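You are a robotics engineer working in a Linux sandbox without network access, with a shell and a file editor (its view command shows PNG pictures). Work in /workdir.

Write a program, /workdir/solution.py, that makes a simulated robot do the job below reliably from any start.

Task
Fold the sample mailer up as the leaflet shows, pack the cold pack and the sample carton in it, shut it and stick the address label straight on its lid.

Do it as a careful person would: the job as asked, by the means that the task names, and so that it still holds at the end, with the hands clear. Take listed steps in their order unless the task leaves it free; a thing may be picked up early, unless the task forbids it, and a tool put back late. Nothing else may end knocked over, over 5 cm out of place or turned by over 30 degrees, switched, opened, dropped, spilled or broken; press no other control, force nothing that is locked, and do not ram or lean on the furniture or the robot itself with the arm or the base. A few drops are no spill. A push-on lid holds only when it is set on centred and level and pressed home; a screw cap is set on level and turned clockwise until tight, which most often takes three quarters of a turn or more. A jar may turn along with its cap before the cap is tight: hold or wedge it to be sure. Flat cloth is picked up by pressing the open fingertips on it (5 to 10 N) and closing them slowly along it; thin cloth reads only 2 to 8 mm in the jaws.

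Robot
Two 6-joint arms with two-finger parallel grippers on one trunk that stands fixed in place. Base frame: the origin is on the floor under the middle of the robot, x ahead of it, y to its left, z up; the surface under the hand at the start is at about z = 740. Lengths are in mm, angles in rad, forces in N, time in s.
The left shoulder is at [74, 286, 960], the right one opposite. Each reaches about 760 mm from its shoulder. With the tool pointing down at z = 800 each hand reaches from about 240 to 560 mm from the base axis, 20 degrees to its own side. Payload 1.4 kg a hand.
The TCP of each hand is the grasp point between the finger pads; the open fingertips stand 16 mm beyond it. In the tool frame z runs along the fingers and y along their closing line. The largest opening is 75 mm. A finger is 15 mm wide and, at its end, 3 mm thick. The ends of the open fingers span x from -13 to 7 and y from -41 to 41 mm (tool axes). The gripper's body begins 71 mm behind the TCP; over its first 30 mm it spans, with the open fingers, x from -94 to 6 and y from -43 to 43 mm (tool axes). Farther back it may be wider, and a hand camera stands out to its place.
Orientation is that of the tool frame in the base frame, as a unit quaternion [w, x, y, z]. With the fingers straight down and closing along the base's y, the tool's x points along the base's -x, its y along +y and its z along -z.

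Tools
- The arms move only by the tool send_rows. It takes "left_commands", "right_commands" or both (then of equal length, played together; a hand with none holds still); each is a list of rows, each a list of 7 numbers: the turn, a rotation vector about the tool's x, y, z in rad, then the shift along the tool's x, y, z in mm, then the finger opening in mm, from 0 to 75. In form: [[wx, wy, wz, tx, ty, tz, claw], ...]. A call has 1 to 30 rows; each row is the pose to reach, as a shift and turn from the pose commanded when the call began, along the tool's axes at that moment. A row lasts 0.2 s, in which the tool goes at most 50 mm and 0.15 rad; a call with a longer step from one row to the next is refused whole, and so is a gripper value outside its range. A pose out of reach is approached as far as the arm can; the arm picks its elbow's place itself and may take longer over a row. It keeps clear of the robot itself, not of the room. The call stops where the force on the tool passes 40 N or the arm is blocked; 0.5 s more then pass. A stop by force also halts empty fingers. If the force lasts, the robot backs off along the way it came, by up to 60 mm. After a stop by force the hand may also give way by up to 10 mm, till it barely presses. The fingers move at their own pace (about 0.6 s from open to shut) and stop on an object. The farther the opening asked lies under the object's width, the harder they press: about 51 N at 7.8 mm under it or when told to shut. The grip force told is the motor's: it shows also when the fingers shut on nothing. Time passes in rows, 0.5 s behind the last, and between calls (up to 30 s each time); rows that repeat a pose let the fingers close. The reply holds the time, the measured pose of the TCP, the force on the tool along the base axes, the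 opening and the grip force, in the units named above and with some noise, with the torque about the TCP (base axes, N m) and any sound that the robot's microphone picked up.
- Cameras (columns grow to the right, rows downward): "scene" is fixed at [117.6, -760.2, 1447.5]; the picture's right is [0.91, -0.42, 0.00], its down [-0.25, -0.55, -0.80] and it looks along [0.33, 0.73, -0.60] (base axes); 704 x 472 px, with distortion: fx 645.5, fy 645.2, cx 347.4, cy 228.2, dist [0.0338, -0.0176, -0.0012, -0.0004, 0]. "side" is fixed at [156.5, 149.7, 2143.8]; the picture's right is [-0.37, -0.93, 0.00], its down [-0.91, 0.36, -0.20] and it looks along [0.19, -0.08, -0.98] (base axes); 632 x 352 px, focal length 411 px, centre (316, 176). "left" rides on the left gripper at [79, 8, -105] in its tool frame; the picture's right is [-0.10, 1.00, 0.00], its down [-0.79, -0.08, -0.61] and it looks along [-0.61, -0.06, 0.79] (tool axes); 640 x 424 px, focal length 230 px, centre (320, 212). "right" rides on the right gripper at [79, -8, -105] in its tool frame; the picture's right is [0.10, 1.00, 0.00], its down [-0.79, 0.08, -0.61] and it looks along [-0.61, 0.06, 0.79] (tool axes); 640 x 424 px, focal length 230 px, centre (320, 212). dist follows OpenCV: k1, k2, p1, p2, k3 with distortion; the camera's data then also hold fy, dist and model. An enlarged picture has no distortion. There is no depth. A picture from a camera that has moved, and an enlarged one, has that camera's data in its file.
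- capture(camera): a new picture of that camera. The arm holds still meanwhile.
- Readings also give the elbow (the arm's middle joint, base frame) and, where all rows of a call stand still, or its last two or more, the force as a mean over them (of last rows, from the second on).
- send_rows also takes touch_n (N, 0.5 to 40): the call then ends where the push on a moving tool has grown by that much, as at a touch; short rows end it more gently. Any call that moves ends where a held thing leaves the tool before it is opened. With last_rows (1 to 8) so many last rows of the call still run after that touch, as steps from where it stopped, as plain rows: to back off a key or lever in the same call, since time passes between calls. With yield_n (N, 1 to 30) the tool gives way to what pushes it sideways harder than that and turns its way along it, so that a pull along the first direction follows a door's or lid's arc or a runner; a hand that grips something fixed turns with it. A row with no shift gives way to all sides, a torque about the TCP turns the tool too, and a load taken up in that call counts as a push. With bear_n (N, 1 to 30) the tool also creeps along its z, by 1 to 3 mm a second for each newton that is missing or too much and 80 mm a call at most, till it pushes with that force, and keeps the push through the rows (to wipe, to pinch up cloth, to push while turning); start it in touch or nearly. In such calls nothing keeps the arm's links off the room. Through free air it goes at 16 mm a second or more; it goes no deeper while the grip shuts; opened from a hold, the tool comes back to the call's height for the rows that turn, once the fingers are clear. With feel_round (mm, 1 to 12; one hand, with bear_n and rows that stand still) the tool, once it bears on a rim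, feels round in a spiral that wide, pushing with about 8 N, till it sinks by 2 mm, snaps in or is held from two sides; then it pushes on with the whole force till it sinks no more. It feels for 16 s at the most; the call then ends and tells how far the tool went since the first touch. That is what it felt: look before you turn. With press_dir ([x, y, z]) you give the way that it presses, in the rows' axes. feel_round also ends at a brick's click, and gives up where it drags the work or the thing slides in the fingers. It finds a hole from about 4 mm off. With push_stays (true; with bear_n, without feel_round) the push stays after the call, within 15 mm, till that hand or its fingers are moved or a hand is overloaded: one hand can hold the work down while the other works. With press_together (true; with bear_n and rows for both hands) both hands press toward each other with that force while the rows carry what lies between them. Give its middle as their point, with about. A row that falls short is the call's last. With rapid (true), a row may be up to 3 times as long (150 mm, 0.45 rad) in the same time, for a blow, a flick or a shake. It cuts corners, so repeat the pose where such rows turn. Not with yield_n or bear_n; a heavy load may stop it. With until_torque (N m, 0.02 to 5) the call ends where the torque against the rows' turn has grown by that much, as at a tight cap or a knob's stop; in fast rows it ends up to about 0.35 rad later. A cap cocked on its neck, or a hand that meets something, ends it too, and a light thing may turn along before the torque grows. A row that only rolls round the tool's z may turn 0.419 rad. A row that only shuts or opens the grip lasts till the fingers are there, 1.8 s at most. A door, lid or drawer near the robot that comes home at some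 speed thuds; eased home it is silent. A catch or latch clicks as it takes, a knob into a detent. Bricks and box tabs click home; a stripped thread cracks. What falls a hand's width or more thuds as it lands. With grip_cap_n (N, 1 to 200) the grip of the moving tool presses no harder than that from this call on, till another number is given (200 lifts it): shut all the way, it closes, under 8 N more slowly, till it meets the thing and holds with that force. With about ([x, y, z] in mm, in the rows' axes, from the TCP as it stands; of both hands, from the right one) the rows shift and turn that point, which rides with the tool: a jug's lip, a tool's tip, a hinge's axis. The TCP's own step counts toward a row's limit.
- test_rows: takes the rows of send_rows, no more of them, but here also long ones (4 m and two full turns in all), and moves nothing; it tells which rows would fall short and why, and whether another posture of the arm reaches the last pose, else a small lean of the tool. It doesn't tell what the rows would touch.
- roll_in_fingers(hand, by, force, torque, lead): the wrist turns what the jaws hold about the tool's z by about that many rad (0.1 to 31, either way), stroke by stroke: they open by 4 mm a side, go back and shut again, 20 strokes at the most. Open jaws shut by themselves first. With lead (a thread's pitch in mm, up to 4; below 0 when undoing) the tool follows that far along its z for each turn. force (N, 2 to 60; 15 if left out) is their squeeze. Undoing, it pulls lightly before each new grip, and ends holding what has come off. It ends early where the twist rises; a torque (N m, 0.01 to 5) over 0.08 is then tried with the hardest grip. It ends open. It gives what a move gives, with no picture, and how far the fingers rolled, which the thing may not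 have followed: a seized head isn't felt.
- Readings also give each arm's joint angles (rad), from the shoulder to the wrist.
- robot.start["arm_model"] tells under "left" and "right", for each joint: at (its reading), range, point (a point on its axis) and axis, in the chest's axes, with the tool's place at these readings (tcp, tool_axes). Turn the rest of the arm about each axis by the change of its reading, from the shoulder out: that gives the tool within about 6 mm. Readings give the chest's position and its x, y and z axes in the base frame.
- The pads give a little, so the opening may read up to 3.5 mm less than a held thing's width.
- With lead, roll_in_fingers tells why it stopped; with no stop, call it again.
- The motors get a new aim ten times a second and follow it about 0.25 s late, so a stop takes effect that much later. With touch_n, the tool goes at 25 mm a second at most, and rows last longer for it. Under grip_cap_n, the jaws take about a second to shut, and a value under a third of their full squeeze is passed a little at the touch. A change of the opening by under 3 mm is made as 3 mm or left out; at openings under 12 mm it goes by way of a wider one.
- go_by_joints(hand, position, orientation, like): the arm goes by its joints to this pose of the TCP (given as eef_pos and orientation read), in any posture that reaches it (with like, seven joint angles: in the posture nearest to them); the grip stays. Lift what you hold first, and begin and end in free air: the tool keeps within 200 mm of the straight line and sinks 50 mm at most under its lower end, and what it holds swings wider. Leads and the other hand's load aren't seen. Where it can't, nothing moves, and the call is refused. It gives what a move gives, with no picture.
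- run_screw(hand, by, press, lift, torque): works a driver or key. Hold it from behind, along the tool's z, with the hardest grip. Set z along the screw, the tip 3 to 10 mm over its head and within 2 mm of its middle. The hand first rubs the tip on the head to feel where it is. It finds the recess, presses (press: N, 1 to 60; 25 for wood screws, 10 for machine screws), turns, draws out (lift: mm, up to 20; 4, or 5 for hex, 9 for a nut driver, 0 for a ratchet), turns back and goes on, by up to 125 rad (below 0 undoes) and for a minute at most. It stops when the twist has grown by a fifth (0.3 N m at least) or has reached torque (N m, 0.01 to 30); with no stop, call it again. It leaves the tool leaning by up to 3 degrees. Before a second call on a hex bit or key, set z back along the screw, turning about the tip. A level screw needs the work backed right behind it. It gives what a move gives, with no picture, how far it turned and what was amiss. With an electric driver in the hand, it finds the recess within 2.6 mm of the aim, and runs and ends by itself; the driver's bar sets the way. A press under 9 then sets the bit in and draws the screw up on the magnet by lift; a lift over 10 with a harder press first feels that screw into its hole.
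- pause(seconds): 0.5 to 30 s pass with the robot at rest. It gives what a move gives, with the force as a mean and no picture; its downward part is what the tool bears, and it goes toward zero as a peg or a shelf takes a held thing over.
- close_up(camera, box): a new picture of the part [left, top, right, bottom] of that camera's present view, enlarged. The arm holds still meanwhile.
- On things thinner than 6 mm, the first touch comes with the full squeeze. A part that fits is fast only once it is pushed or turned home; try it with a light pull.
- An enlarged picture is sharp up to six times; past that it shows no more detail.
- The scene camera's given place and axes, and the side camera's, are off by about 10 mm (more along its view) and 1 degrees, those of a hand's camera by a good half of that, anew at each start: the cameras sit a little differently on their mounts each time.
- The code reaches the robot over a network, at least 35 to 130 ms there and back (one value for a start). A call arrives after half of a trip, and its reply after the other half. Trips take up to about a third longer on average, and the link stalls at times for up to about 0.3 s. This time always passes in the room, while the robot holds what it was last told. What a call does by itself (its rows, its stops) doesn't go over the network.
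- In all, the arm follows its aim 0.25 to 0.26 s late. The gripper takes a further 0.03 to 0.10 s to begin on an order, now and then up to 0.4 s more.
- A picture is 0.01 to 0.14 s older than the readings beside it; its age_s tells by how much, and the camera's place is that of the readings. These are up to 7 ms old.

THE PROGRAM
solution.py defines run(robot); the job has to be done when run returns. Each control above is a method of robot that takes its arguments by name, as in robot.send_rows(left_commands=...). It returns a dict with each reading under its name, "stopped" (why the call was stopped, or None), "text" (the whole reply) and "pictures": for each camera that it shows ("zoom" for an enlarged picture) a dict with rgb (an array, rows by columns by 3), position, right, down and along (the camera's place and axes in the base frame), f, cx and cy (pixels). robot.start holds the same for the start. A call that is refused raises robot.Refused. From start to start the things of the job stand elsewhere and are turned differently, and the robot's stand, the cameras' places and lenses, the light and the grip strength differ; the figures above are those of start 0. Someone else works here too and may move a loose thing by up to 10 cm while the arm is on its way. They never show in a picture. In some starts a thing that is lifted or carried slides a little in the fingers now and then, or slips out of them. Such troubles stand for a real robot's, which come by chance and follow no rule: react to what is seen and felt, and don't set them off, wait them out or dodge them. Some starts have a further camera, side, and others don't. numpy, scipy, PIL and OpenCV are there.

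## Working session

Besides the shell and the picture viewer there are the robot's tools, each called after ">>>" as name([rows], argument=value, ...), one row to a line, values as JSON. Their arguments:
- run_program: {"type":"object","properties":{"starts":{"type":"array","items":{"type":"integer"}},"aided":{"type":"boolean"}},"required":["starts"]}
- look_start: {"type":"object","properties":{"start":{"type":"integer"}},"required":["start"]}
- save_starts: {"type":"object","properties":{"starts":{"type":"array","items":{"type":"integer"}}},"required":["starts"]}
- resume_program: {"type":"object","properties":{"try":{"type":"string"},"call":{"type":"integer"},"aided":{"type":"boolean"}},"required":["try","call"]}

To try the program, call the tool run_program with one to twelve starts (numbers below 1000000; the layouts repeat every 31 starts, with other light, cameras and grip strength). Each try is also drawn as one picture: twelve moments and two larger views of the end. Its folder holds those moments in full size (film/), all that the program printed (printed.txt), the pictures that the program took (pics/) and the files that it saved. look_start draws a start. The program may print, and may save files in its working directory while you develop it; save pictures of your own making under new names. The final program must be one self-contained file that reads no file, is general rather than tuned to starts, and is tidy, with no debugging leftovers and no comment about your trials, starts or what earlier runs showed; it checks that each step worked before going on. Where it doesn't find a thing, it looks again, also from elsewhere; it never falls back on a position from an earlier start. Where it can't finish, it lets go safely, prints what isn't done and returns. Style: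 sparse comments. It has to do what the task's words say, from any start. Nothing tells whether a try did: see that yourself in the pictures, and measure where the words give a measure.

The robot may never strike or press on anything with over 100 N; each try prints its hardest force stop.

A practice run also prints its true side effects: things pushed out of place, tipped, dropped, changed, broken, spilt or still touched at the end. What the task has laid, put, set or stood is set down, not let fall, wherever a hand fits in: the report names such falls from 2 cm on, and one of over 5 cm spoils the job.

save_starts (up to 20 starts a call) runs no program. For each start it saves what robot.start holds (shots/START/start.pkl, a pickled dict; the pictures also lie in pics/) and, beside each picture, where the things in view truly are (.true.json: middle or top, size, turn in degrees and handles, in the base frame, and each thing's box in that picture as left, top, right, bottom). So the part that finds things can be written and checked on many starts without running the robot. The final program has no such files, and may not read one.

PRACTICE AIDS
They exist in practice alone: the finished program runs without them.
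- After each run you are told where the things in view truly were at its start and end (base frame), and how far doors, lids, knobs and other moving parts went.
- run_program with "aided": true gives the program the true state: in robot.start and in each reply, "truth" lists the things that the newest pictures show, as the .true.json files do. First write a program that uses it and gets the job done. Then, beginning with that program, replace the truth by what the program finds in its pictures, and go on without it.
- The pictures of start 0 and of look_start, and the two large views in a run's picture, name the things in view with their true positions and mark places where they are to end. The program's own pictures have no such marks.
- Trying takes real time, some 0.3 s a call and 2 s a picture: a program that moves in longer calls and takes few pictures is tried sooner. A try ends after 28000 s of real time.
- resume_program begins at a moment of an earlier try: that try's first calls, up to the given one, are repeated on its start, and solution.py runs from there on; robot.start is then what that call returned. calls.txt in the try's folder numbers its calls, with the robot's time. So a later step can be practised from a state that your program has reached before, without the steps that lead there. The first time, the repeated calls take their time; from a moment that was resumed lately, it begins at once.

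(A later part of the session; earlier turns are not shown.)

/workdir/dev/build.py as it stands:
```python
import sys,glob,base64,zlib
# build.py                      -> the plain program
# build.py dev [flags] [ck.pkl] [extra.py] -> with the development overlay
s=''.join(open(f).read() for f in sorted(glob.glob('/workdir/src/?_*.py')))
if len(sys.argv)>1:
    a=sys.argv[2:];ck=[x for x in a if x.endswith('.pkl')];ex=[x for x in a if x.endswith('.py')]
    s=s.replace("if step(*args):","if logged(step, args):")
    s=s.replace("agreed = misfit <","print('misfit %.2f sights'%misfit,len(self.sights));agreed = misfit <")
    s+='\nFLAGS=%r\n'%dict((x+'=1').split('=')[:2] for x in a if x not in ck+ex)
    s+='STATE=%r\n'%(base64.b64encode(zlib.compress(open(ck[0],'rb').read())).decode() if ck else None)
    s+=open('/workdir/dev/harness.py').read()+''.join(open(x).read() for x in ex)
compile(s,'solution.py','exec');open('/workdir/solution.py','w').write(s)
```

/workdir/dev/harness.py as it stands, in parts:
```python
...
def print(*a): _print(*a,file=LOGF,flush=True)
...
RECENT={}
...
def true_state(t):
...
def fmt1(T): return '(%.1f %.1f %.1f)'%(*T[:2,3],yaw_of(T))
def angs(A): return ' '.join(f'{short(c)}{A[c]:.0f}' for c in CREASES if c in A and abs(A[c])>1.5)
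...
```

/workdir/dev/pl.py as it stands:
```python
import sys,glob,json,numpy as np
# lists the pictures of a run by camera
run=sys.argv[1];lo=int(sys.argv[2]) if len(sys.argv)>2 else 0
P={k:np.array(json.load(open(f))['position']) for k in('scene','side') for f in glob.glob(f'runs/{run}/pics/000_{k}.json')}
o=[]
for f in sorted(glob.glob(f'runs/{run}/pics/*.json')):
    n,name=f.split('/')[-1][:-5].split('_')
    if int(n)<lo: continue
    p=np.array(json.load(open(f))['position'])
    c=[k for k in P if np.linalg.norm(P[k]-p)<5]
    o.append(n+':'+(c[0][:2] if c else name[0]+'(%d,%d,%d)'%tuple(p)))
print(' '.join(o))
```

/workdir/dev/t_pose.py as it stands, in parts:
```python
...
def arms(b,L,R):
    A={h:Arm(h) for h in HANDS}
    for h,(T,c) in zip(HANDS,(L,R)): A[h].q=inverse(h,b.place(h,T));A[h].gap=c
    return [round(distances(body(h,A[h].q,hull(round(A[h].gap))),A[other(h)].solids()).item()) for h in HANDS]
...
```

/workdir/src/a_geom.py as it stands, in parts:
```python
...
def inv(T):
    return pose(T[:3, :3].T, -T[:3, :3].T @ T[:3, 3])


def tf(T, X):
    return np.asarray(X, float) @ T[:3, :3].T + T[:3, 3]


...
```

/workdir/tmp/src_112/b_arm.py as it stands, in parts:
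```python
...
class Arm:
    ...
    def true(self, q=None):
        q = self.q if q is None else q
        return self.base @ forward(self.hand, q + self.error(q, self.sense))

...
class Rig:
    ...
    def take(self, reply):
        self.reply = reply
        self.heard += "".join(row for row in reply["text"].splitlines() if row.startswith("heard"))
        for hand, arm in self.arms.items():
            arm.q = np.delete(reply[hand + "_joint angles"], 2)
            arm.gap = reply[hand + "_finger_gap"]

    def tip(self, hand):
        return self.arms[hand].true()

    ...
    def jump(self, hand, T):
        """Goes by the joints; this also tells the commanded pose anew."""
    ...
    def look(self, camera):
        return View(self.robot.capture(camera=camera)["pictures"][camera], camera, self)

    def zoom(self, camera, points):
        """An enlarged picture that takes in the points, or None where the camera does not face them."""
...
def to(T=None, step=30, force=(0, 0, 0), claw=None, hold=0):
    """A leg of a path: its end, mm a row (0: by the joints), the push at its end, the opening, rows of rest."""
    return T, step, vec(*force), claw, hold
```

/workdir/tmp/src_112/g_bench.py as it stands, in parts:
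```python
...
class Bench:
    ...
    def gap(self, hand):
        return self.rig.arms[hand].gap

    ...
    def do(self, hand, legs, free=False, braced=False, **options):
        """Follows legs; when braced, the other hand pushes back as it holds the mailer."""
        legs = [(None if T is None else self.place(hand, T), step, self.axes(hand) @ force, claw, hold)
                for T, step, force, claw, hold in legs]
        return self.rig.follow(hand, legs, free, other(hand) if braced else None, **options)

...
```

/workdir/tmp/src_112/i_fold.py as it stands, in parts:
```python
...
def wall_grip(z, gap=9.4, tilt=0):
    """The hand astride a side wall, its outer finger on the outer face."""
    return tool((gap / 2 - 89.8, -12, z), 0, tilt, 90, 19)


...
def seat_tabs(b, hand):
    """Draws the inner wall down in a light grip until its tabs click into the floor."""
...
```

View /workdir/tmp/m.jpg

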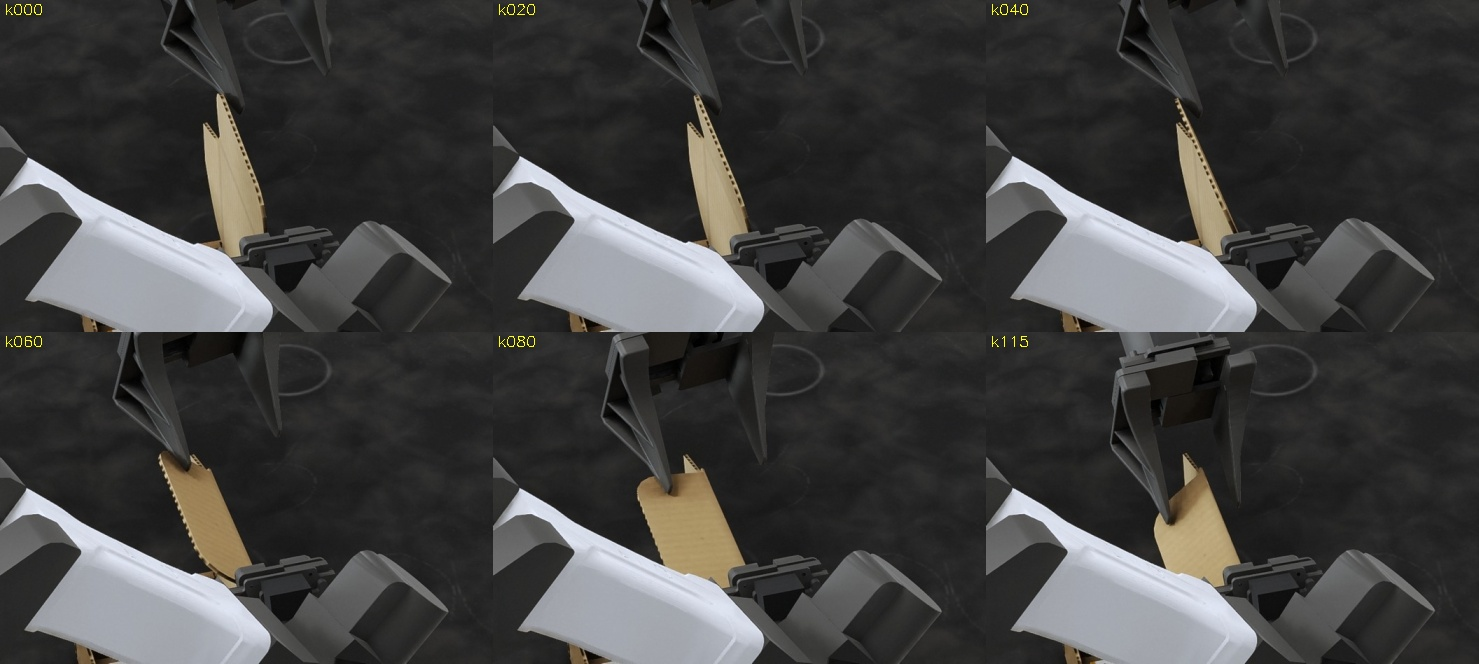

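```bash
cd /workdir && for r in 118 180 149 112; do echo "== $r"; sed -n '/> roll_side_left/,/> roll_side_right/p' runs/116_start$r/log.txt | grep -E '^   [0-9]+ [lr] |^>|!!|click' | sed -E 's/ (RFE|RBE|FW)[0-9]+//g; s/  +/ /g; s/\[ /[/g' | cut -c1-150; done
```

```text
== 118
> roll_side_left 390
> stand_back 390 left
 392 l [-85 33 33] lag [-3 1 0] F [0. 0. 0.] g32 (-0 1 -0.2) BW66 LFE97 LBE97
 394 l [-85 33 33] lag [-1 -3 -1] F [0. 0. 0.] g2 (1 2 -0.6) BW66 LFE97 LBE90
 396 l [-85 21 16] lag [-2 -1 -6] F [-0. -3.2 -8.3] g3 (1 2 -0.6) BW81 LFE98 LBE92
 398 l [-85 -40 89] lag [-4 -3 -3] F [0. 0. 0.] g32 (1 2 -0.6) BW81 LFE97 LBE92
> stand_back 404 left
 406 l [-85 25 24] lag [-3 0 0] F [0. 0. 0.] g32 (-0 0 -0.1) BW81 LFE97 LBE92
 408 l [-85 25 24] lag [-1 -1 0] F [0. 0. 0.] g2 (0 1 -0.6) BW81 LFE97 LBE90
 410 l [-85 21 16] lag [-1 -2 -4] F [-0. -3.2 -8.3] g3 (0 1 -0.6) BW82 LFE98 LBE92
 412 l [-85 -40 89] lag [-3 -3 -3] F [0. 0. 0.] g32 (0 1 -0.7) BW82 LFE97 LBE91
> stand_back 418 left
 420 l [-85 25 23] lag [-2 0 -1] F [0. 0. 0.] g32 (-0 0 -0.2) BW82 LFE97 LBE91
 422 l [-85 25 23] lag [0 -2 0] F [0. 0. 0.] g3 (-0 1 -0.5) BW82 LFE97 LBE90
 424 l [-85 21 16] lag [-1 -2 -3] F [0. -3.2 -8.3] g3 (-0 1 -0.5) BW83 LFE99 LBE92
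 426 l [-85 -40 89] lag [-3 -4 -4] F [0. 0. 0.] g32 (-0 1 -0.5) BW83 LFE97 LBE92
 434 r [-46 -61 39] lag [3 -2 -1] F [0. 0. 0.] g2 (2 -3 2.3) BW84 LFE97 RO7
 436 l [-195 -12 6] lag [2 1 1] F [0. 0. 0.] g0 (2 -3 2.4) BW84 LFE97 LBE92 RO7
 438 r [-41 -61 33] lag [2 0 2] F [0. 0. -12.] g2 (-2 -2 1.5) BW83 LFE97 LBE92 LO10 LT6 LI6
 444 l [-150 -12 80] lag [1 -3 -1] F [0.9 0. 0.4] g0 (-1 0 0.0) LFE97 LBE92 LO49 LT7 LI6
 446 l [-89 -12 94] lag [-1 4 2] F [1.5 -0.3 -1. ] g0 (-1 0 -0.0) LFE97 LBE92 LO90 LT5 LI4
 448 l [-106 -12 80] lag [-1 2 1] F [1.5 0. -0.9] g44 (-1 0 0.0) LFE97 LBE92 LO91 LT6 LI5
 450 l [-78 -12 64] lag [3 2 2] F [0.9 0. -3.1] g44 (-1 0 -0.0) LFE99 LBE93 LO91 LT74 LI11
 452 l [-77 -12 44] lag [1 -1 -1] F [-2.1 0. -2.6] g44 (-1 0 0.0) BW84 LFE97 LBE92 LO90 LT88 LI36
 454 l [-68 -12 18] lag [1 0 0] F [0. 0. -2.] g44 (-1 0 0.0) BW85 LFE95 LBE90 LO89 LT94 LI51
 456 l [-85 -12 18] lag [0 0 0] F [0. 0. 0.] g8 (0 1 -0.0) BW86 LFE90 LBE90 LO90 LT70 LI110
> seat_tabs 457 left
 458 l [-85 -12 18] lag [0 0 0] F [0. 0. 0.] g9 (-0 1 -0.0) BW86 LFE90 LBE90 LO90 LT70 LI110
 [460] seat_tabs ['heard: click, click'] click, click
 460 l [-85 -12 6] lag [0 3 3] F [0. 0. -14.] g9 (-0 1 -0.0) BW88 LFE90 LBE90 LO90 LT81 LI99
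 462 l [-85 -12 6] lag [0 2 2] F [0. 0. -10.] g8 (-0 1 -0.0) BW88 LFE90 LBE90 LO90 LT81 LI100
> roll_side_right 478
== 180
> roll_side_left 389
> stand_back 389 left
 391 l [-85 32 31] lag [-2 2 1] F [0. 0. 0.] g32 (-0 0 0.3) BW66 LFE96 LBE96
 393 l [-85 32 31] lag [-1 0 0] F [0. 0. 0.] g3 (0 1 -0.2) BW67 LFE96 LBE90
 395 l [-85 21 16] lag [-1 0 -4] F [-0. -3.2 -8.3] g3 (0 1 -0.2) BW78 LFE97 LBE92
 397 l [-85 -40 89] lag [-4 -4 -3] F [0. 0. 0.] g32 (0 1 -0.0) BW78 LFE96 LBE91
> stand_back 403 left
 405 l [-85 26 25] lag [-2 1 1] F [0. 0. 0.] g32 (-1 -0 0.2) BW78 LFE96 LBE91
 407 l [-85 26 25] lag [0 -2 0] F [0. 0. 0.] g2 (-0 0 -0.1) BW78 LFE96 LBE90
 409 l [-85 21 16] lag [-1 -1 -3] F [-0. -3.2 -8.3] g3 (-0 0 -0.1) BW83 LFE98 LBE92
 411 l [-85 -40 89] lag [-3 -3 -2] F [0. 0. 0.] g32 (-0 0 -0.1) BW83 LFE96 LBE91
 419 r [-46 -63 40] lag [1 -3 0] F [0. 0. 0.] g2 (1 -2 2.1) BW83 LFE96 RO7
 421 l [-195 -12 6] lag [4 -1 0] F [0. 0. 0.] g0 (3 -0 1.9) BW83 LFE96 LBE91 RO7
 423 r [-41 -63 34] lag [2 -2 1] F [0. 0. -12.] g2 (0 -1 1.0) BW83 LFE96 LBE91 LO10 LT7 LI6
 429 l [-150 -12 80] lag [-1 -1 -1] F [0.9 0. 0.4] g0 (-0 1 0.2) LFE96 LBE91 LO50 LT8 LI6
 431 l [-89 -12 94] lag [-2 4 2] F [1.3 -0.1 -0.9] g0 (-0 1 0.2) LFE96 LBE91 LO90 LT5 LI4
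 433 l [-106 -12 80] lag [-2 2 1] F [1.5 0. -0.9] g44 (-0 1 0.2) LFE96 LBE92 LO91 LT6 LI5
 435 l [-78 -12 64] lag [2 3 3] F [0.9 -0. -3.1] g44 (-0 1 0.2) BW83 LFE97 LBE93 LO91 LT72 LI11
 437 l [-77 -12 44] lag [-1 0 -1] F [-2.1 -0. -2.6] g44 (-0 1 0.2) BW84 LFE96 LBE91 LO90 LT88 LI33
 439 l [-68 -12 18] lag [1 1 0] F [0. 0. -2.] g44 (-0 1 0.2) BW85 LFE94 LBE89 LO89 LT94 LI51
!! stop in roll_side<roll_sides stopped in row 6 (left hand): the held thing left the tool; the commanded pose is now the measured one
 443 l [-85 -12 18] lag [0 1 0] F [0. 0. 0.] g8 (1 2 -0.1) BW86 LFE90 LBE90 LO90 LT69 LI111
> seat_tabs 444 left
 445 l [-85 -12 18] lag [0 1 0] F [0. 0. 0.] g9 (1 2 -0.1) BW86 LFE90 LBE90 LO90 LT69 LI111
 [447] seat_tabs ['heard: click, click'] click, click
 447 l [-85 -12 6] lag [0 4 5] F [0. 0. -14.] g9 (1 2 -0.2) BW88 LFE90 LBE90 LO90 LT81 LI99
 449 l [-85 -12 6] lag [-1 4 4] F [0. 0. -10.] g8 (1 2 -0.2) BW88 LFE90 LBE90 LO90 LT81 LI100
> roll_side_right 467
== 149
> roll_side_left 337
> stand_back 337 left
 339 l [-85 32 32] lag [-3 1 2] F [0. 0. 0.] g32 (0 0 0.3) BW66 LFE96 LBE96
 341 l [-85 32 32] lag [-2 -1 2] F [0. 0. 0.] g3 (1 1 -0.1) BW66 LFE96 LBE90
 343 l [-85 21 16] lag [-2 -1 -4] F [-0. -3.2 -8.3] g3 (1 1 -0.1) BW78 LFE97 LBE92
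 345 l [-85 -40 89] lag [-3 -3 -4] F [0. 0. 0.] g32 (1 0 -0.0) BW78 LFE96 LBE91
> stand_back 351 left
 353 l [-85 26 26] lag [-2 1 1] F [0. 0. 0.] g32 (-1 -0 0.0) BW78 LFE96 LBE91
 355 l [-85 26 26] lag [-1 -4 -1] F [0. 0. 0.] g2 (-0 1 -0.3) BW78 LFE96 LBE90
 357 l [-85 21 16] lag [-1 -2 -4] F [-0. -3.2 -8.3] g3 (-0 1 -0.2) BW85 LFE98 LBE91
 359 l [-85 -40 89] lag [-3 -2 -3] F [0. 0. 0.] g32 (-1 1 -0.3) BW85 LFE96 LBE91
 367 r [-49 -62 36] lag [1 -2 -1] F [0. 0. 0.] g2 (2 -3 2.2) BW85 LFE96 RO7
 369 l [-195 -12 6] lag [4 0 1] F [0. 0. 0.] g0 (3 -2 1.9) BW85 LFE96 LBE91 RO7
 371 r [-44 -62 31] lag [1 -2 1] F [0. 0. -12.] g2 (1 -1 1.1) BW85 LFE96 LBE91 LO11 LT6 LI5
 377 l [-150 -12 80] lag [-1 -1 -1] F [0.9 -0. 0.4] g0 (0 1 0.3) LFE96 LBE91 LO50 LT8 LI6
 379 l [-89 -12 94] lag [-2 2 0] F [1.3 -0.1 -0.8] g0 (0 1 0.2) LFE96 LBE91 LO90 LT5 LI4
 381 l [-106 -12 80] lag [-3 2 0] F [1.5 -0. -0.9] g44 (0 1 0.2) LFE96 LBE93 LO90 LT6 LI5
 383 l [-78 -12 64] lag [2 2 2] F [0.9 -0. -3.1] g44 (0 1 0.2) LFE96 LBE94 LO91 LT72 LI11
 385 l [-77 -12 44] lag [0 0 -2] F [-2.1 0. -2.6] g45 (0 0 0.2) BW86 LFE96 LBE93 LO90 LT95 LI26
 387 l [-68 -12 18] lag [-1 1 0] F [0. 0. -2.] g44 (0 0 0.2) BW86 LFE94 LBE91 LO90 LT98 LI46
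 389 l [-85 -12 18] lag [-1 0 0] F [0. 0. 0.] g8 (1 1 -0.3) BW86 LFE90 LBE90 LO90 LT68 LI112
> seat_tabs 390 left
 391 l [-85 -12 18] lag [-1 1 0] F [0. 0. 0.] g9 (1 1 -0.4) BW86 LFE90 LBE90 LO90 LT68 LI112
 [393] seat_tabs ['heard: click, click'] click, click
 393 l [-85 -12 6] lag [-1 3 4] F [0. 0. -14.] g9 (1 1 -0.4) BW88 LFE90 LBE90 LO90 LT81 LI100
 395 l [-85 -12 6] lag [-1 2 3] F [0. 0. -10.] g9 (1 1 -0.4) BW88 LFE90 LBE90 LO90 LT81 LI100
> roll_side_right 411
== 112
> roll_side_left 375
> stand_back 375 left
 377 l [-85 32 32] lag [-3 1 0] F [0. 0. 0.] g32 (-0 -0 0.0) BW66 LFE97 LBE97
 379 l [-85 32 32] lag [0 -1 0] F [0. 0. 0.] g2 (0 0 -0.2) BW66 LFE97 LBE90
 381 l [-85 21 16] lag [-2 1 -5] F [-0. -3.2 -8.3] g3 (0 0 -0.2) BW78 LFE98 LBE92
 383 l [-85 -40 89] lag [-5 -2 -4] F [0. 0. 0.] g32 (0 0 -0.2) BW78 LFE97 LBE91
> stand_back 389 left
 391 l [-85 26 25] lag [-2 -1 -1] F [0. 0. 0.] g32 (-0 -1 0.1) BW78 LFE97 LBE91
 393 l [-85 26 25] lag [0 -3 0] F [0. 0. 0.] g2 (-0 -0 -0.3) BW78 LFE97 LBE90
 395 l [-85 21 16] lag [-2 0 -3] F [0. -3.2 -8.3] g3 (-0 -0 -0.3) BW85 LFE98 LBE92
 397 l [-85 -40 89] lag [0 -2 -2] F [0. 0. 0.] g32 (-0 -0 -0.2) BW85 LFE97 LBE92
 405 r [-50 -64 38] lag [0 -4 -4] F [0. 0. 0.] g2 (2 -2 1.6) BW85 LFE97 RO8
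 407 l [-195 -12 6] lag [2 2 1] F [0. 0. 0.] g0 (2 -1 1.5) BW85 LFE97 LBE92 RO8
 409 r [-45 -64 33] lag [0 -2 2] F [0. 0. -12.] g2 (1 -1 0.7) BW85 LFE97 LBE92 LO11 LT6 LI6
 415 l [-150 -12 80] lag [0 -2 -1] F [0.9 -0. 0.4] g0 (-0 -0 -0.0) LFE97 LBE92 LO50 LT8 LI6
 417 l [-89 -12 94] lag [-1 3 0] F [1.4 -0.1 -1.1] g0 (0 -0 0.1) LFE97 LBE92 LO90 LT5 LI4
 419 l [-106 -12 80] lag [-1 0 -1] F [1.5 -0. -0.9] g44 (-0 -0 0.1) LFE97 LBE93 LO90 LT5 LI4
 421 l [-78 -12 64] lag [4 3 2] F [0.9 0. -3.1] g44 (0 -0 0.1) LFE97 LBE93 LO91 LT68 LI11
 423 l [-77 -12 44] lag [1 1 -1] F [-2.1 0. -2.6] g44 (-0 -0 0.1) BW85 LFE97 LBE93 LO90 LT95 LI26
 425 l [-68 -12 18] lag [-1 0 0] F [0. 0. -2.] g44 (0 -0 0.1) BW86 LFE95 LBE92 LO90 LT99 LI45
 427 l [-85 -12 18] lag [0 0 -1] F [0. 0. 0.] g8 (1 0 -0.2) BW86 LFE90 LBE90 LO90 LT69 LI111
> seat_tabs 428 left
 429 l [-85 -12 18] lag [-1 0 -1] F [0. 0. 0.] g9 (1 0 -0.2) BW86 LFE90 LBE90 LO90 LT69 LI111
 [431] seat_tabs ['heard: click, click'] click, click
 431 l [-85 -12 6] lag [0 2 5] F [0. 0. -14.] g9 (1 0 -0.2) BW88 LFE90 LBE90 LO90 LT82 LI99
 433 l [-85 -12 6] lag [-1 1 4] F [0. 0. -10.] g8 (1 0 -0.2) BW88 LFE90 LBE90 LO90 LT81 LI99
> roll_side_right 449
```

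```bash
cd /workdir && ls runs/112_start118 | head; sed -n '395,470p' runs/112_start118/calls.txt | cut -c1-160
```

```text
calls.txt
film
film.png
pics
printed.txt
solution.py
395 790.0 s send_rows
396 792.1 s send_rows
397 794.3 s send_rows
398 797.1 s send_rows
399 799.9 s send_rows
400 801.9 s send_rows
401 803.7 s send_rows
402 808.0 s send_rows
403 811.7 s send_rows
404 811.9 s close_up
405 812.0 s close_up
406 812.1 s close_up
407 812.2 s close_up
408 814.4 s close_up
409 814.5 s close_up
410 814.6 s close_up
411 814.8 s close_up
412 821.2 s send_rows
413 823.3 s send_rows
414 826.5 s send_rows
415 828.5 s send_rows
416 831.0 s send_rows
417 834.0 s send_rows
418 836.2 s send_rows
419 838.6 s send_rows
420 842.0 s send_rows
421 844.2 s send_rows
422 846.4 s send_rows
423 849.2 s send_rows
424 852.0 s send_rows
425 854.1 s send_rows
426 856.3 s send_rows
427 859.1 s send_rows
428 861.9 s send_rows
429 863.9 s send_rows
430 866.1 s send_rows
431 869.0 s send_rows
432 871.8 s send_rows
433 873.8 s send_rows
434 875.6 s send_rows
435 879.6 s send_rows
436 883.4 s send_rows
437 883.5 s close_up
438 883.6 s close_up
439 883.7 s close_up
440 883.8 s close_up
441 886.2 s close_up
442 886.3 s close_up
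443 886.4 s close_up
444 886.5 s close_up
445 893.0 s send_rows
446 895.0 s send_rows
447 898.2 s send_rows
448 900.2 s send_rows
449 902.7 s send_rows
450 905.7 s send_rows
451 907.9 s send_rows
452 910.3 s send_rows
453 913.3 s send_rows
454 915.3 s send_rows
455 917.5 s send_rows
456 920.3 s send_rows
457 923.1 s send_rows
458 925.1 s send_rows
459 927.4 s send_rows
460 930.2 s send_rows
461 933.0 s send_rows
462 935.0 s send_rows
463 937.2 s send_rows
464 940.1 s send_rows
465 942.9 s send_rows
466 944.9 s send_rows
467 946.7 s send_rows
468 950.8 s send_rows
469 954.5 s send_rows
470 954.6 s close_up
```

```bash
cd /workdir && cat dev/ld.py; cat src/h_setup.py | sed -n '95,260p'; cat src/f_way.py; sed -n '95,220p' src/a_geom.py
```

```text
import sys,pickle,glob,time;sys.path.insert(0,'/workdir/dev')
from opt import *
def load(p):
    class U(pickle.Unpickler):
        def persistent_load(s,p): return None if p=='robot' else globals()[p[4:]]
    return U(open(p,'rb')).load()[2]
def residuals(b):
    sv=b.survey
    for view,place,CM,w,ends in sv.sights:
        arm=b.rig.arms.get(view.name)
        cam=arm.base@forward(view.name,view.q+arm.offsets+FLEX*gravity(view.name,view.q)-LASH*view.sense)@arm.mount if arm else b.rig.mounts[view.name]@view.told
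        E=inv(cam@CM)@flat(*sv.places[place]);r=np.r_[rotvec(E[:3,:3]),E[:3,3]]
        print(view.name,place,np.degrees(r[:3]),r[3:],'w %.1f'%np.linalg.norm(w@r),None if ends is None else (view.pixels(tf(inv(arm.mount),finger_ends(view.gap)))-ends).ravel())
    print((sv.unknowns/sv.spread))
if __name__=='__main__': residuals(load(sys.argv[1]))
    if joints < 0:
        return joints - 2
    arms = np.vstack([body(hand, inverse(hand, M @ T), hull(claw)) for hand, T, claw in poses])
    fixed = room.overhang + [block.solid() for name, block in room.blocks.items() if name not in GOODS]
    rates = np.minimum(1, [joints, distances(arms, fixed) / 28, distances(arms, TRUNK) / 25,
                           distances(mailer, fixed + [room.under]) / 18 + 0.2, room.inland(tf(M, (0, -85, 0))[:2]) / 20])
    return rates.min() + rates.mean() / 3 - abs(yaw_of(M) + 90) / 200


def slid(mailer, before, after):
    return np.vstack([tf(between(before, after, s), mailer) for s in (0.33, 0.67, 1)])


def note_swept(b):
    """Notes what hands and mailer will sweep over near the table."""
    swept = []
    for (poses, mailer), before, site in zip(b.stages, b.sites[:1] + b.sites, b.sites):
        swept += [slid(mailer, before, site)] + [tf(site @ T, hull(claw)) for _, T, claw in poses]
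    b.swept = np.vstack([points[points[:, 2] < TABLE + 32] for points in swept])


def best_site(rate):
    """The place that is rated highest, and its rating: a coarse search, then a climb from the best few."""
    grid = [flat(x, y, yaw) for x in range(350, 441, 30) for y in range(-60, 221, 40) for yaw in (-100, -90, -80)]
    tops = sorted(((rate(M), M) for M in grid), key=lambda option: -option[0])[:3]
    for size in (1, 1, 0.5, 0.5):
        steps = size * np.vstack([np.eye(3), -np.eye(3)]) * (15, 20, 6)
        tops = [best([(score, M)] + [(rate(P), P) for P in (flat(*(*M[:2, 3], yaw_of(M)) + step) for step in steps)])
                for score, M in tops]
    return best(tops)


def choose_sites(b):
    """Finds the best place for each stage of the job."""
    b.stages = Rehearsal([raise_walls, fold_ears, roll_sides, reach_inside, fold_flaps, shut_lid]).stages

    def rate(k, before, M):
        return rate_site(b.room, b.stages[k][0], slid(b.stages[k][1], before, M), M) - apart(before, M)[0] / 1500

    b.sites = 2 * [best_site(lambda M: min(rate(0, M, M), rate(1, M, M)) + 0.2 * np.clip(rate(2, M, M), 0, 1))[1]]
    for k in range(2, len(b.stages)):
        here = b.sites[-1]
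        b.sites.append(best([(rate(k, here, here) + 0.1, here), best_site(lambda M: rate(k, here, M))])[1])
    note_swept(b)


GRIP = tool((3, 0, -6), 0, 29)


def grasp(T, solids):
    """How easy the better grasp of a thing at T is, and the thing's pose turned to suit it."""
    turned = [T @ pose(rz(flip)) for flip in (0, 180)]
    return best((ease("left", [P @ GRIP, raised(P @ GRIP, 60)], solids, hull(75, 24)), P) for P in turned)


def free_spot(b, name):
    """The best move of a thing, in a straight line over the table, to where it is out of the way and easy to grasp."""
    T, block = b.things[name], b.room.blocks[name]
    rim = np.pad(edge_points([rectangle(-1, 1, -1, 1) * block.half], 10)[0], ((0, 0), (0, 1)))
    others = [beside for key, beside in b.room.blocks.items() if key != name]
    blank, options = mailer_points(b.M, b.angles), []
    for x in range(280, 640, 20):
        for y in np.arange(max(520, *(b.things[good][1, 3] for good in GOODS)), 180, -20):
            move = shift(x - T[0, 3], y - T[1, 3], 0)
            way = [Block(between(block.place, move @ block.place, s), block.half, 0) for s in np.linspace(0.2, 1, 9)]
            rims = np.array([tf(step.place, rim) for step in way])
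            passing = min(*(beside.beside(rims).min() for beside in others), *(step.beside(blank).min() for step in way))
            room = min(beside.beside(rims[-1]).min() for beside in others)
            if b.room.inland(rims[-1, :, :2]).min() > 15:
                easy, clear = grasp(move @ T, b.room.solids(name))[0], way[-1].beside(b.swept).min()
                options.append((200 * min(0.6, easy) + 6 * min(passing, 15) + 2 * min(room, 40) + 5 * min(clear, 30)
                                - np.linalg.norm(move[:3, 3]) / 8, move))
    return best(options)[1]


def slide(b, name, move):
    """Slides a thing over the table with the fingertips on its top."""
    top = b.things[name][:3, 3] + THINGS[name][3] * UP
    poses = [reaching("left", top + s * move[:3, 3], 0) for s in np.linspace(0, 1, 5)]
    push = (0.35 * unit(move[:3, 3]) - UP) * (12 if name == "cold pack" else 6)
    b.travel("left", raised(poses[0], 45), 0)
    b.rig.follow("left", [to(raised(poses[0], 10), 15, hold=2)], free=True)
    b.rig.follow("left", [to(poses[0], 4), to(force=push * UP, hold=1), *[to(P, 8, push) for P in poses[1:]],
                          to(force=-2 * UP), to(), to(raised(poses[-1], 40), 15)])
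    note(b, name, move @ b.things[name])
    find(b, name)


def well_placed(b, name):
    return b.room.blocks[name].beside(b.swept).min() > 14 and grasp(b.things[name], b.room.solids(name))[0] > 0.25


def clear_goods(b):
    """Slides the goods out of the way of the folding, and to where the hand can take them."""
    for name in 3 * sorted(GOODS, key=lambda good: -b.things[good][1, 3]):
        if not well_placed(b, name):
            move = free_spot(b, name)
            if np.linalg.norm(move[:3, 3]) > 12:
                slide(b, name, move)


@insisting("the flat mailer was lost from sight")
def locate_blank(b, hand):
    above = overlook(b.solids(hand), hand, tf(b.M, (0, 30, 0)))
    b.travel(hand, park(hand) if above is None else above, 60)
    view = b.rig.look(hand)
    found = find_blank(view, b.M)
    b.M = levelled(view.pose @ found[0]) if found else search_blank(views_of_table(b))[1]
    return found is not None


def drag(b, hand, poses):
    """Draws the fingertip along the table, pulling as hard as that takes."""
    for A, B in zip(poses, poses[1:]):
        way = unit((B - A)[:3, 3])
        for _ in range(4):
            b.rig.follow(hand, [to(B, 9, b.pull * way - 2.5 * UP)])
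            b.pull = np.clip(b.pull + 0.8 * b.rig.shortfall(hand) @ way, 0.5, 8)
            if (B - b.rig.tip(hand))[:3, 3] @ way < (2 if B is poses[-1] else 8):
                break


def push_blank(b):
    """Makes the first stroke of the best way to the site."""
    for seat, side, path in plan_strokes(b.room, b.M, b.sites[1]):
        hand, poses = stroke_poses(b.room, b.M, seat, side, path)
        if hand:
            break
    else:
        raise Trouble("the flat mailer cannot be pushed into place")
    b.travel(other(hand), park(other(hand)))
    b.travel(hand, poses[0], 0)
    b.rig.follow(hand, [to(raised(poses[1], 14), 20), to(poses[1], 5)], free=True)
    b.M = b.M @ flat(*path[-1, :2], np.degrees(path[-1, 2]), 0)
    b.rig.follow(hand, [to(force=-3.5 * UP)])
    drag(b, hand, poses[1:])
    clear = shift(*8 * b.M[:3, :2] @ side) @ poses[-1]
    b.rig.follow(hand, [to(clear, 8), to(raised(clear, 60), 20)])
    locate_blank(b, hand)


def on_site(b, within):
    distance, turn = apart(b.M, b.sites[1])
    return distance < within and 160 * turn < within


def push_to_site(b):
    locate_blank(b, "left")
    for within in range(10, 40, 2):
        if not on_site(b, within):
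            push_blank(b)
    b.sites[0] = b.M


@insisting("the flat mailer does not come into place", 4)
def place_blank(b):
    clear_goods(b)
    push_to_site(b)
    if not on_site(b, 45):
        return False
    note_swept(b)
    for name in GOODS:
        find(b, name)
    clear_goods(b)
    b.travel("left", park("left"))
    return calibrate(b, 2) and on_site(b, 50)


# ---------------------------------------------------------------- ways through free air

def solid(T, low, high):
    """A box between two corners in the frame T: the inverse of its middle's pose, and its half sizes."""
    low, high = vec(*low), vec(*high)
    return inv(T @ shift(*(low + high) / 2)), abs(high - low) / 2


BEAM = solid(np.eye(4), (-75, -436, 805), (170, 436, 865))
TRUNK = [(BEAM[0], BEAM[1] + 11)] + [solid(shift(*shoulder(hand)), (-62, -62, -100), (62, 62, 50)) for hand in HANDS]
TABLETOP = solid(np.eye(4), (0, -900, 600), (1200, 900, TABLE))


def mailer_solids(M, angles):
    panels = [solid(M @ frame(name, angles), (*outline.min(0), 0), (*outline.max(0), CARD))
              for name, (*_, outline) in PANELS.items()]
    return panels + [solid(M, (-88, -59, 0), (88, 59, 63))] if angles["lid"] > 80 else panels


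def body(hand, q, points):
    """Points of the tip frame, and some on the wrist and forearm, in the base frame."""
    frames = links(hand, q)[0]
    wrist = [(x, y, z) for x in (230, 325) for y in (-38, 38) for z in (220, 290, 360)]
    forearm = [(x, y, z) for x in range(50, 250, 45) for y in (-35, 35) for z in (290, 360)]
    return np.vstack([tf(frames[-1] @ pose(DOWN, (221, 0, 67.7)), points), tf(frames[3], wrist), tf(frames[2], forearm)])


def distances(points, solids):
    """For each cloud of points, its least distance from the boxes, negative inside."""
    least = np.full(points.shape[:-2], np.inf)
    for F, half in solids:
        d = abs(tf(F, points)) - half
        least = np.minimum(least, (np.linalg.norm(np.maximum(d, 0), axis=-1) + np.minimum(d.max(-1), 0)).min(-1))
    return least


def ease(hand, poses, solids, points):
    """1 where the joints, the arm and these points of the hand have ample room in all poses, under 0 where they have none."""
    joints = (min(margin(hand, T) for T in poses) - 0.05) / 0.3
    if joints < 0:
        return joints
    return min(1, joints, distances(np.array([body(hand, inverse(hand, T), points) for T in poses]), solids).min() / 25)


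def cheapest_way(hand, A, B, vias, clearance):
    """The postures on the best way from A over the vias to B, and what its tight spots cost."""
    nodes = np.array([posture(hand, A), posture(hand, B)] + [inverse(hand, T) for T in vias if margin(hand, T) > 0.08])
    room = clearance(nodes)
    kept = np.r_[0, 1, 2 + np.flatnonzero(room[2:] > min(20, room[:2].min() + 5))]
    nodes, room = nodes[kept], np.minimum(room[kept], 28)
    tips = np.array([forward(hand, q)[:3, 3] for q in nodes])
    length = np.maximum(np.linalg.norm(tips - tips[:, None], axis=-1), 250 * abs(nodes - nodes[:, None]).max(-1)) + 30
    tight = np.full(length.shape, np.nan)

    def tightness(i, j):
        count = int(length[i, j] / 18) + 2
        for s in np.linspace(0, 1, count)[count // 2 % 4::4], np.linspace(0, 1, count):
            wanted = np.minimum(28, 0.15 * length[i, j] * np.minimum(s, 1 - s) + np.where(s < 0.5, room[i], room[j]) - 3)
            total = 3 * count * np.mean(np.maximum(0, wanted - clearance(nodes[i] + np.outer(s, nodes[j] - nodes[i]))) ** 2)
            if total > 4000:
                break
        return total

    while True:
        before = dijkstra(length + np.nan_to_num(tight), indices=0, return_predecessors=True)[1]
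        way = [1]
        while way[0] != 0:
            way.insert(0, before[way[0]])
        fresh = [(i, j) for i, j in zip(way, way[1:]) if np.isnan(tight[i, j])]
        if not fresh:
            return nodes[way[1:]], tight[way[:-1], way[1:]].sum()
        i, j = fresh[0]
        tight[i, j] = tight[j, i] = tightness(i, j)


def plan_way(hand, A, B, solids, gap, load=None):
    """Poses to swing through from A to B that leave room to the solids, B the last."""
    points = hull(gap) if load is None else np.vstack([hull(gap), load])
    rng, nodes = np.random.default_rng(1), []
    near = [park(hand)] + [shift(dx, 0, dz) @ backed(T, back) for T in (A, B) for dx, dz, back in (
        (0, 0, 40), (0, 0, 90), (0, 40, 0), (0, 100, 0), (0, 180, 0), (-70, 40, 0), (0, 60, 60))]
    for count, spread in ((60, 80), (90, 120)):
        vias = [shift(*rng.normal((-20, 60 * SIDE[hand], 70), spread)) @ between(A, B, rng.uniform()) for _ in range(count)]
        nodes, tight = cheapest_way(hand, A, B, near + vias + [forward(hand, q) for q in nodes[:-1]],
                                    lambda postures: distances(np.array([body(hand, q, points) for q in postures]), solids))
        if tight < 500:
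            break
    return [forward(hand, q) for q in nodes]

def yaw_of(T):
    return np.degrees(np.arctan2(T[1, 0], T[0, 0]))


def wrap(deg, period=360):
    return (deg + period / 2) % period - period / 2


def between(A, B, s):
    return pose(A[:3, :3] @ rot(s * rotvec(A[:3, :3].T @ B[:3, :3])), A[:3, 3] + s * (B[:3, 3] - A[:3, 3]))


def apart(A, B):
    return np.linalg.norm(B[:3, 3] - A[:3, 3]), np.linalg.norm(rotvec(A[:3, :3].T @ B[:3, :3]))


def best(options):
    """The option with the highest score, which comes first in it."""
    return max(options, key=lambda option: option[0])


def line(A, B, step, turn=0.11):
    d, a = apart(A, B)
    n = max(1, int(np.ceil(max(d / step, a / turn))))
    return [between(A, B, (i + 1) / n) for i in range(n)]


# ---------------------------------------------------------------- arm kinematics
# Poses are those of the tip frame: tool axes, origin between the ends of the fingers.

LOW = vec(-2.583, -1.536, 0.035, -1.536, 0.035, -2.059)
HIGH = vec(3.019, 2.059, 3.054, 1.536, 3.107, 2.059)
Q0 = vec(0, 0, np.pi / 2, np.pi / 2, np.pi / 2, 0)
JOINTS = np.array([[0, 0, 0], [20, 0, 0], [20, 0, 264], [265, 0, 324], [265, 0, 250], [265, 0, 214.7]], float)
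MASSES = ((1, 1.47, (20, 0, 132)), (2, 0.98, (140, 0, 318)), (3, 0.47, (295, 0, 272)),
          (4, 0.40, (265, 0, 245)), (5, 0.65, (265, 0, 170)))
DOWN = np.diag([-1.0, 1.0, -1.0])
TIP = shift(0, 0, 16)
STIFFNESS = vec(80, 80, 80, 10, 10, 10)


def shoulder(hand):
    return vec(60, 300 * SIDE[hand], 960)


def links(hand, q):
    """The links' displacements from the reference posture, and the joints' points and axes."""
    s = SIDE[hand]
    axes = np.array([[0, 0, -s], [0, 1, 0], [0, 1, 0], [0, 1, 0], [s, 0, 0], [0, 0, s]], float)
    T, frames, points, dirs = pose(p=shoulder(hand)), [], [], []
    for P, axis, angle in zip(JOINTS, axes, q - Q0):
        points.append(tf(T, P))
        dirs.append(T[:3, :3] @ axis)
        R = rot(axis * angle)
        T = T @ pose(R, P - R @ P)
        frames.append(T)
    return frames, np.array(points), np.array(dirs)


def forward(hand, q):
    return links(hand, q)[0][-1] @ pose(DOWN, (221, 0, 67.7))


def inverse(hand, T):
    s, R = SIDE[hand], T[:3, :3]
    W = T[:3, 3] - 44 * R[:, 0] - 182.3 * R[:, 2] - shoulder(hand)
    azimuth = np.arctan2(W[1], W[0])
    L = rot([0, 0, -azimuth]) @ R @ DOWN
    pitch, lean, roll = np.arctan2(L[0, 2], L[2, 2]), -np.arcsin(np.clip(L[1, 2], -1, 1)), np.arctan2(L[1, 0], L[1, 1])
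    r, z = np.hypot(W[0], W[1]) - 20 + 74 * np.sin(pitch), W[2] + 74 * np.cos(pitch)
    upper, lower = 264, np.hypot(245, 60)
    cosine = (r * r + z * z - upper ** 2 - lower ** 2) / (2 * upper * lower)
    if abs(cosine) > 1:
        return None
    bend = np.arccos(cosine)
    q2 = np.arctan2(r, z) - np.arctan2(lower * np.sin(bend), upper + lower * np.cos(bend))
    q3 = bend - np.arctan2(245, 60)
    return vec(-s * azimuth, q2, q3, pitch - q2 - q3, s * lean, s * roll) + Q0


def margin(hand, T):
    """How far, in rad, the joints stay from their ends at this pose; 100 mm of spare reach count as one."""
    q = inverse(hand, T)
    return -1.0 if q is None else min((q - LOW).min(), (HIGH - q).min(), 5.13 - 5.16 * np.cos((q[2] - 0.24) / 2))


def posture(hand, T):
    """The joint angles for a pose. Where the arm is a little too short for it, the hand leans about its tip."""
    axis = unit(np.cross(T[:3, :3] @ (44, 0, 256), T[:3, 3] - shoulder(hand)))
    for lean in np.arange(0, 0.3, 0.005):
        q = inverse(hand, pose(rot(lean * axis) @ T[:3, :3], T[:3, 3]))
        if q is not None and q[2] > 0.48:
            return q
    raise Trouble(f"the {hand} hand does not reach {T[:3, 3].round()}")


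def swing(hand, A, B):
    """The poses from A to B with all joints turning evenly."""
    a, b = posture(hand, A), posture(hand, B)
    n = int(max(abs(b - a).max() / 0.11, apart(A, B)[0] / 40)) + 1
    return [forward(hand, a + (b - a) * (i + 1) / n) for i in range(n)]


def gravity(hand, q):
    frames, points, dirs = links(hand, q)
    torque = np.zeros(6)
    for k, mass, centre in MASSES:
        arm = tf(frames[k], centre) - points[:k + 1]
        torque[:k + 1] += 9.81e-3 * mass * (arm[:, 0] * dirs[:k + 1, 1] - arm[:, 1] * dirs[:k + 1, 0])
    return torque


def jacobian(hand, q):
    """Metres of tip travel per rad, one row a joint."""
    frames, points, dirs = links(hand, q)
    return np.cross(dirs, tf(frames[-1], (221, 0, 67.7)) - points) / 1000


def camera_mount(hand):
    s = SIDE[hand]
    z = unit([-0.6103, -0.0593 * s, 0.79])
    x = vec(-0.0973 * s, 0.9953, 0)
    x = unit(x - z * (x @ z))
    return pose(np.stack([x, np.cross(z, x), z], 1) @ rx(0.08), (79.1, 7.6 * s, -121.1))
```

```bash
cd /workdir && sed -n '355,404p' runs/112_start118/calls.txt | awk '{printf "%s:%s(%s) ", $1,$2,substr($4,1,1)}'; echo; sed -n '432,462p' runs/116_start118/calls.txt | awk '{printf "%s:%s(%s) ", $1,$2,substr($4,1,1)}'; echo; python dev/pl.py 112_start118 100 | tr ' ' '\n' | grep -v -E ':(sc|si)' | tail -32 | tr '\n' ' '; ls runs/112_start118/film; cat runs/112_start118/printed.txt
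```

```text
355:705.1(s) 356:705.3(c) 357:705.4(c) 358:705.5(c) 359:705.6(c) 360:711.2(s) 361:714.3(s) 362:718.5(s) 363:723.7(s) 364:727.5(s) 365:731.3(s) 366:731.4(c) 367:731.5(c) 368:731.6(c) 369:731.8(c) 370:737.7(s) 371:739.7(s) 372:742.1(s) 373:743.9(s) 374:744.0(c) 375:744.2(c) 376:744.3(c) 377:744.4(c) 378:749.8(s) 379:752.2(s) 380:753.7(s) 381:755.7(s) 382:757.3(s) 383:759.7(s) 384:762.8(s) 385:765.0(s) 386:767.5(s) 387:770.3(s) 388:772.3(s) 389:774.5(s) 390:777.4(s) 391:780.2(s) 392:782.2(s) 393:784.4(s) 394:787.2(s) 395:790.0(s) 396:792.1(s) 397:794.3(s) 398:797.1(s) 399:799.9(s) 400:801.9(s) 401:803.7(s) 402:808.0(s) 403:811.7(s) 404:811.9(c) 
432:858.7(c) 433:866.1(s) 434:868.1(s) 435:868.2(c) 436:870.7(s) 437:870.8(c) 438:872.7(s) 439:872.8(c) 440:872.9(c) 441:873.0(c) 442:873.1(c) 443:873.2(c) 444:879.8(s) 445:879.9(c) 446:882.3(s) 447:882.4(c) 448:883.9(s) 449:884.0(c) 450:886.0(s) 451:886.1(c) 452:887.6(s) 453:887.7(c) 454:890.1(s) 455:890.3(c) 456:893.3(s) 457:893.4(c) 458:895.7(s) 459:895.8(c) 460:898.2(s) 461:898.3(c) 462:900.2(s) 
309:z(350,264,829) 310:z(363,-124,1035) 325:z(350,265,829) 326:z(365,-130,1039) 340:z(351,265,828) 341:z(367,-126,1034) 350:z(374,309,1038) 351:z(348,-87,823) 361:z(383,246,1036) 362:z(354,-147,821) 377:z(382,249,1040) 378:z(353,-147,820) 391:z(385,248,1040) 393:z(354,-147,820) 402:z(384,248,1036) 403:z(354,-148,820) 413:z(387,249,1036) 414:z(353,-148,819) 421:z(298,297,801) 422:z(355,-144,822) 453:z(381,250,1036) 454:z(354,-144,823) 457:z(382,250,1036) 458:z(354,-144,823) 487:z(380,250,1037) 488:z(354,-143,824) 491:z(382,251,1038) 492:z(354,-143,824) 522:z(383,251,1038) 523:z(354,-143,824) 526:z(384,251,1038) 527:z(354,-143,824) 00_0s.png
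01_43s.png
02_71s.png
03_103s.png
04_161s.png
05_226s.png
06_291s.png
07_412s.png
08_578s.png
09_757s.png
10_844s.png
11_976s.png
Stopped: a side wall does not lock. Not done: rolling the side walls in; packing; folding the lid's flaps; shutting the lid; sticking the label on.
```

```bash
cd /workdir && cat > tmp/x_118.py <<'EOF'

def sync(b):
    b.rig.take(ROBOT.start)
    for hand, arm in b.rig.arms.items():
        arm.aim = arm.command = arm.q
        arm.goal, arm.force = arm.true(), np.zeros(3)
        arm.claw = round(arm.gap) if arm.gap > 12 else 0
    v = b.rig.look('scene'); M, A = true_state(RECENT)
    b.M = b.off @ M
    b.angles.update({"front": 90, "back": 85, "left outer": 90, "left top": 70, "left inner": 60})
    b.stage = 4


def show(b, tag):
    P = tf(b.M, [(-140, -80, 0), (-10, 80, 110), (-140, 80, 110), (-10, -80, 0)])
    for cam in ('scene', 'side', 'right', 'left'):
        if cam in b.rig.lenses:
            v = b.rig.zoom(cam, P)
            if v: cv2.imwrite(f'{tag}_{cam}.jpg', v.rgb[:, :, ::-1], [1, 92])
    M, A = true_state(RECENT)
    print(tag, fmt1(inv(b.M) @ b.off @ M) if M is not None else '', angs(A), 'left tip', b.tip('left')[:3, 3], 'gap', b.gap('left'),
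          'right tip', b.tip('right')[:3, 3])


def experiment(b):
    sync(b)
    print(fmt1(b.M)); show(b, 'a')
    print(np.round(b.tip('left'), 3) * 100); print(np.round(wall_grip(18, 44), 3) * 100)
    b.rig.jump('left', b.rig.tip('left'))
    hand = 'left'
    b.do(hand, [to(wall_grip(18, gap), 3, claw=gap) for gap in (36, 28, 20)] + [to(wall_grip(18), 3, claw=0, hold=4)])
    show(b, 'b')
    b.rig.heard = ""
    print(seat_tabs(b, hand))
    show(b, 'c')
EOF
python dev/build.py dev quiet trace=seat_tabs runs/116_start118/ck_5.pkl tmp/x_118.py
```

```text
(no output)
```

>>> resume_program(try="112_start118", call=383, aided=true)

```text
start 118: the program ran to its end; ended at 803 s after 45 calls; force stops 0; side effects: parcel is still touched; parcel front is still touched; parcel left side is still touched; parcel left inner is still touched; picture: runs/118_start118/film.png
truly, at the start (base frame, mm): sample mailer middle [394.0, 57.0, 741.0], turned -34.0 degrees; cold pack middle [526.0, 418.0, 749.0], turned -110.0 degrees; sample mailer inside top [396.0, 61.0, 743.0], turned -34.0 degrees; sample carton middle [361.0, 414.0, 749.0], turned -48.0 degrees; address label middle [428.0, -335.0, 816.0], turned -73.0 degrees; sample mailer front wall middle [344.0, -18.0, 741.0], turned to 0.0 degrees (shut 90.0, open 0.0); sample mailer left front ear middle [252.0, 45.0, 741.0], turned to -0.0 degrees (shut 90.0, open 0.0); sample mailer left back ear middle [351.0, 193.0, 741.0], turned to 0.0 degrees (shut 90.0, open 0.0); sample mailer right front ear middle [437.0, -79.0, 741.0], turned to -0.0 degrees (shut 90.0, open 0.0); sample mailer left outer wall middle [294.0, 124.0, 741.0], turned to -0.0 degrees (shut 90.0, open 0.0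); sample mailer left lid wing middle [411.0, 263.0, 741.0], turned to 0.0 degrees (shut 90.0, open 0.0); sample mailer left inner wall middle [237.0, 163.0, 741.0], turned to -0.0 degrees (shut 90.0, open 0.0); sample mailer left wall top middle [265.0, 144.0, 741.0], turned to -0.0 degrees (shut 90.0, open 0.0); sample mailer right outer wall middle [494.0, -9.0, 741.0], turned to -0.0 degrees (shut 90.0, open 0.0); sample mailer back wall middle [444.0, 133.0, 741.0], turned to -0.0 degrees (shut 90.0, open 0.0); sample mailer lid middle [494.0, 206.0, 741.0], turned to -0.0 degrees (shut 90.0, open 0.0)
truly, at the end (base frame, mm): sample mailer middle [410.0, 32.0, 741.0], turned -90.0 degrees; cold pack middle [526.0, 418.0, 749.0], turned -110.0 degrees; sample mailer inside top [414.0, 32.0, 743.0], turned -90.0 degrees; sample carton middle [341.0, 441.0, 749.0], turned -43.0 degrees; address label middle [428.0, -335.0, 816.0], turned -73.0 degrees; sample mailer left front ear middle [378.0, 117.0, 771.0], turned to 89.5 degrees (shut 90.0, open 0.0); sample mailer left outer wall middle [410.0, 120.0, 773.0], turned to 89.8 degrees (shut 90.0, open 0.0); sample mailer left inner wall middle [410.0, 114.0, 775.0], turned to 101.0 degrees (shut 90.0, open 0.0); sample mailer right front ear middle [377.0, -50.0, 771.0], turned to 96.2 degrees (shut 90.0, open 0.0); sample mailer left wall top middle [410.0, 117.0, 805.0], turned to 79.3 degrees (shut 90.0, open 0.0); sample mailer left back ear middle [444.0, 117.0, 773.0], turned to 89.5 degrees (shut 90.0, open 0.0); sample mailer front wall middle [351.0, 32.0, 773.0], turned to 91.2 degrees (shut 90.0, open 0.0); sample mailer right back ear middle [443.0, -53.0, 773.0], turned to 89.9 degrees (shut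 90.0, open 0.0); sample mailer right outer wall middle [409.0, -88.0, 742.0], turned to 0.6 degrees (shut 90.0, open 0.0); sample mailer back wall middle [470.0, 32.0, 773.0], turned to 88.1 degrees (shut 90.0, open 0.0); sample mailer right wall top middle [409.0, -123.0, 742.0], turned to -0.2 degrees (shut 90.0, open 0.0)
truly, parts that move: sample mailer front wall turns from 90 (shut) to 0 (open) degrees: 0 at the start, 0 to 91.3 on the way, 91.2 at the end; sample mailer left front ear turns from 90 (shut) to 0 (open) degrees: -0 at the start, -0 to 172 on the way, 89.5 at the end; sample mailer left back ear turns from 90 (shut) to 0 (open) degrees: 0 at the start, -32.6 to 172 on the way, 89.5 at the end; sample mailer right front ear turns from 90 (shut) to 0 (open) degrees: -0 at the start, -0 to 172 on the way, 96.2 at the end; sample mailer left outer wall turns from 90 (shut) to 0 (open) degrees: -0 at the start, -5.9 to 90.6 on the way, 89.8 at the end; sample mailer left lid wing turns from 90 (shut) to 0 (open) degrees: 0 at the start, 0 to 1.4 on the way, 1.3 at the end; sample mailer left inner wall turns from 90 (shut) to 0 (open) degrees: -0 at the start, -0 to 112 on the way, 101 at the end; sample mailer left wall top turns from 90 (shut) to 0 (open) degrees: -0 at the start, -0 to 80.1 on the way, 79.3 at the end

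done calls 435 pics 28 1165s
```

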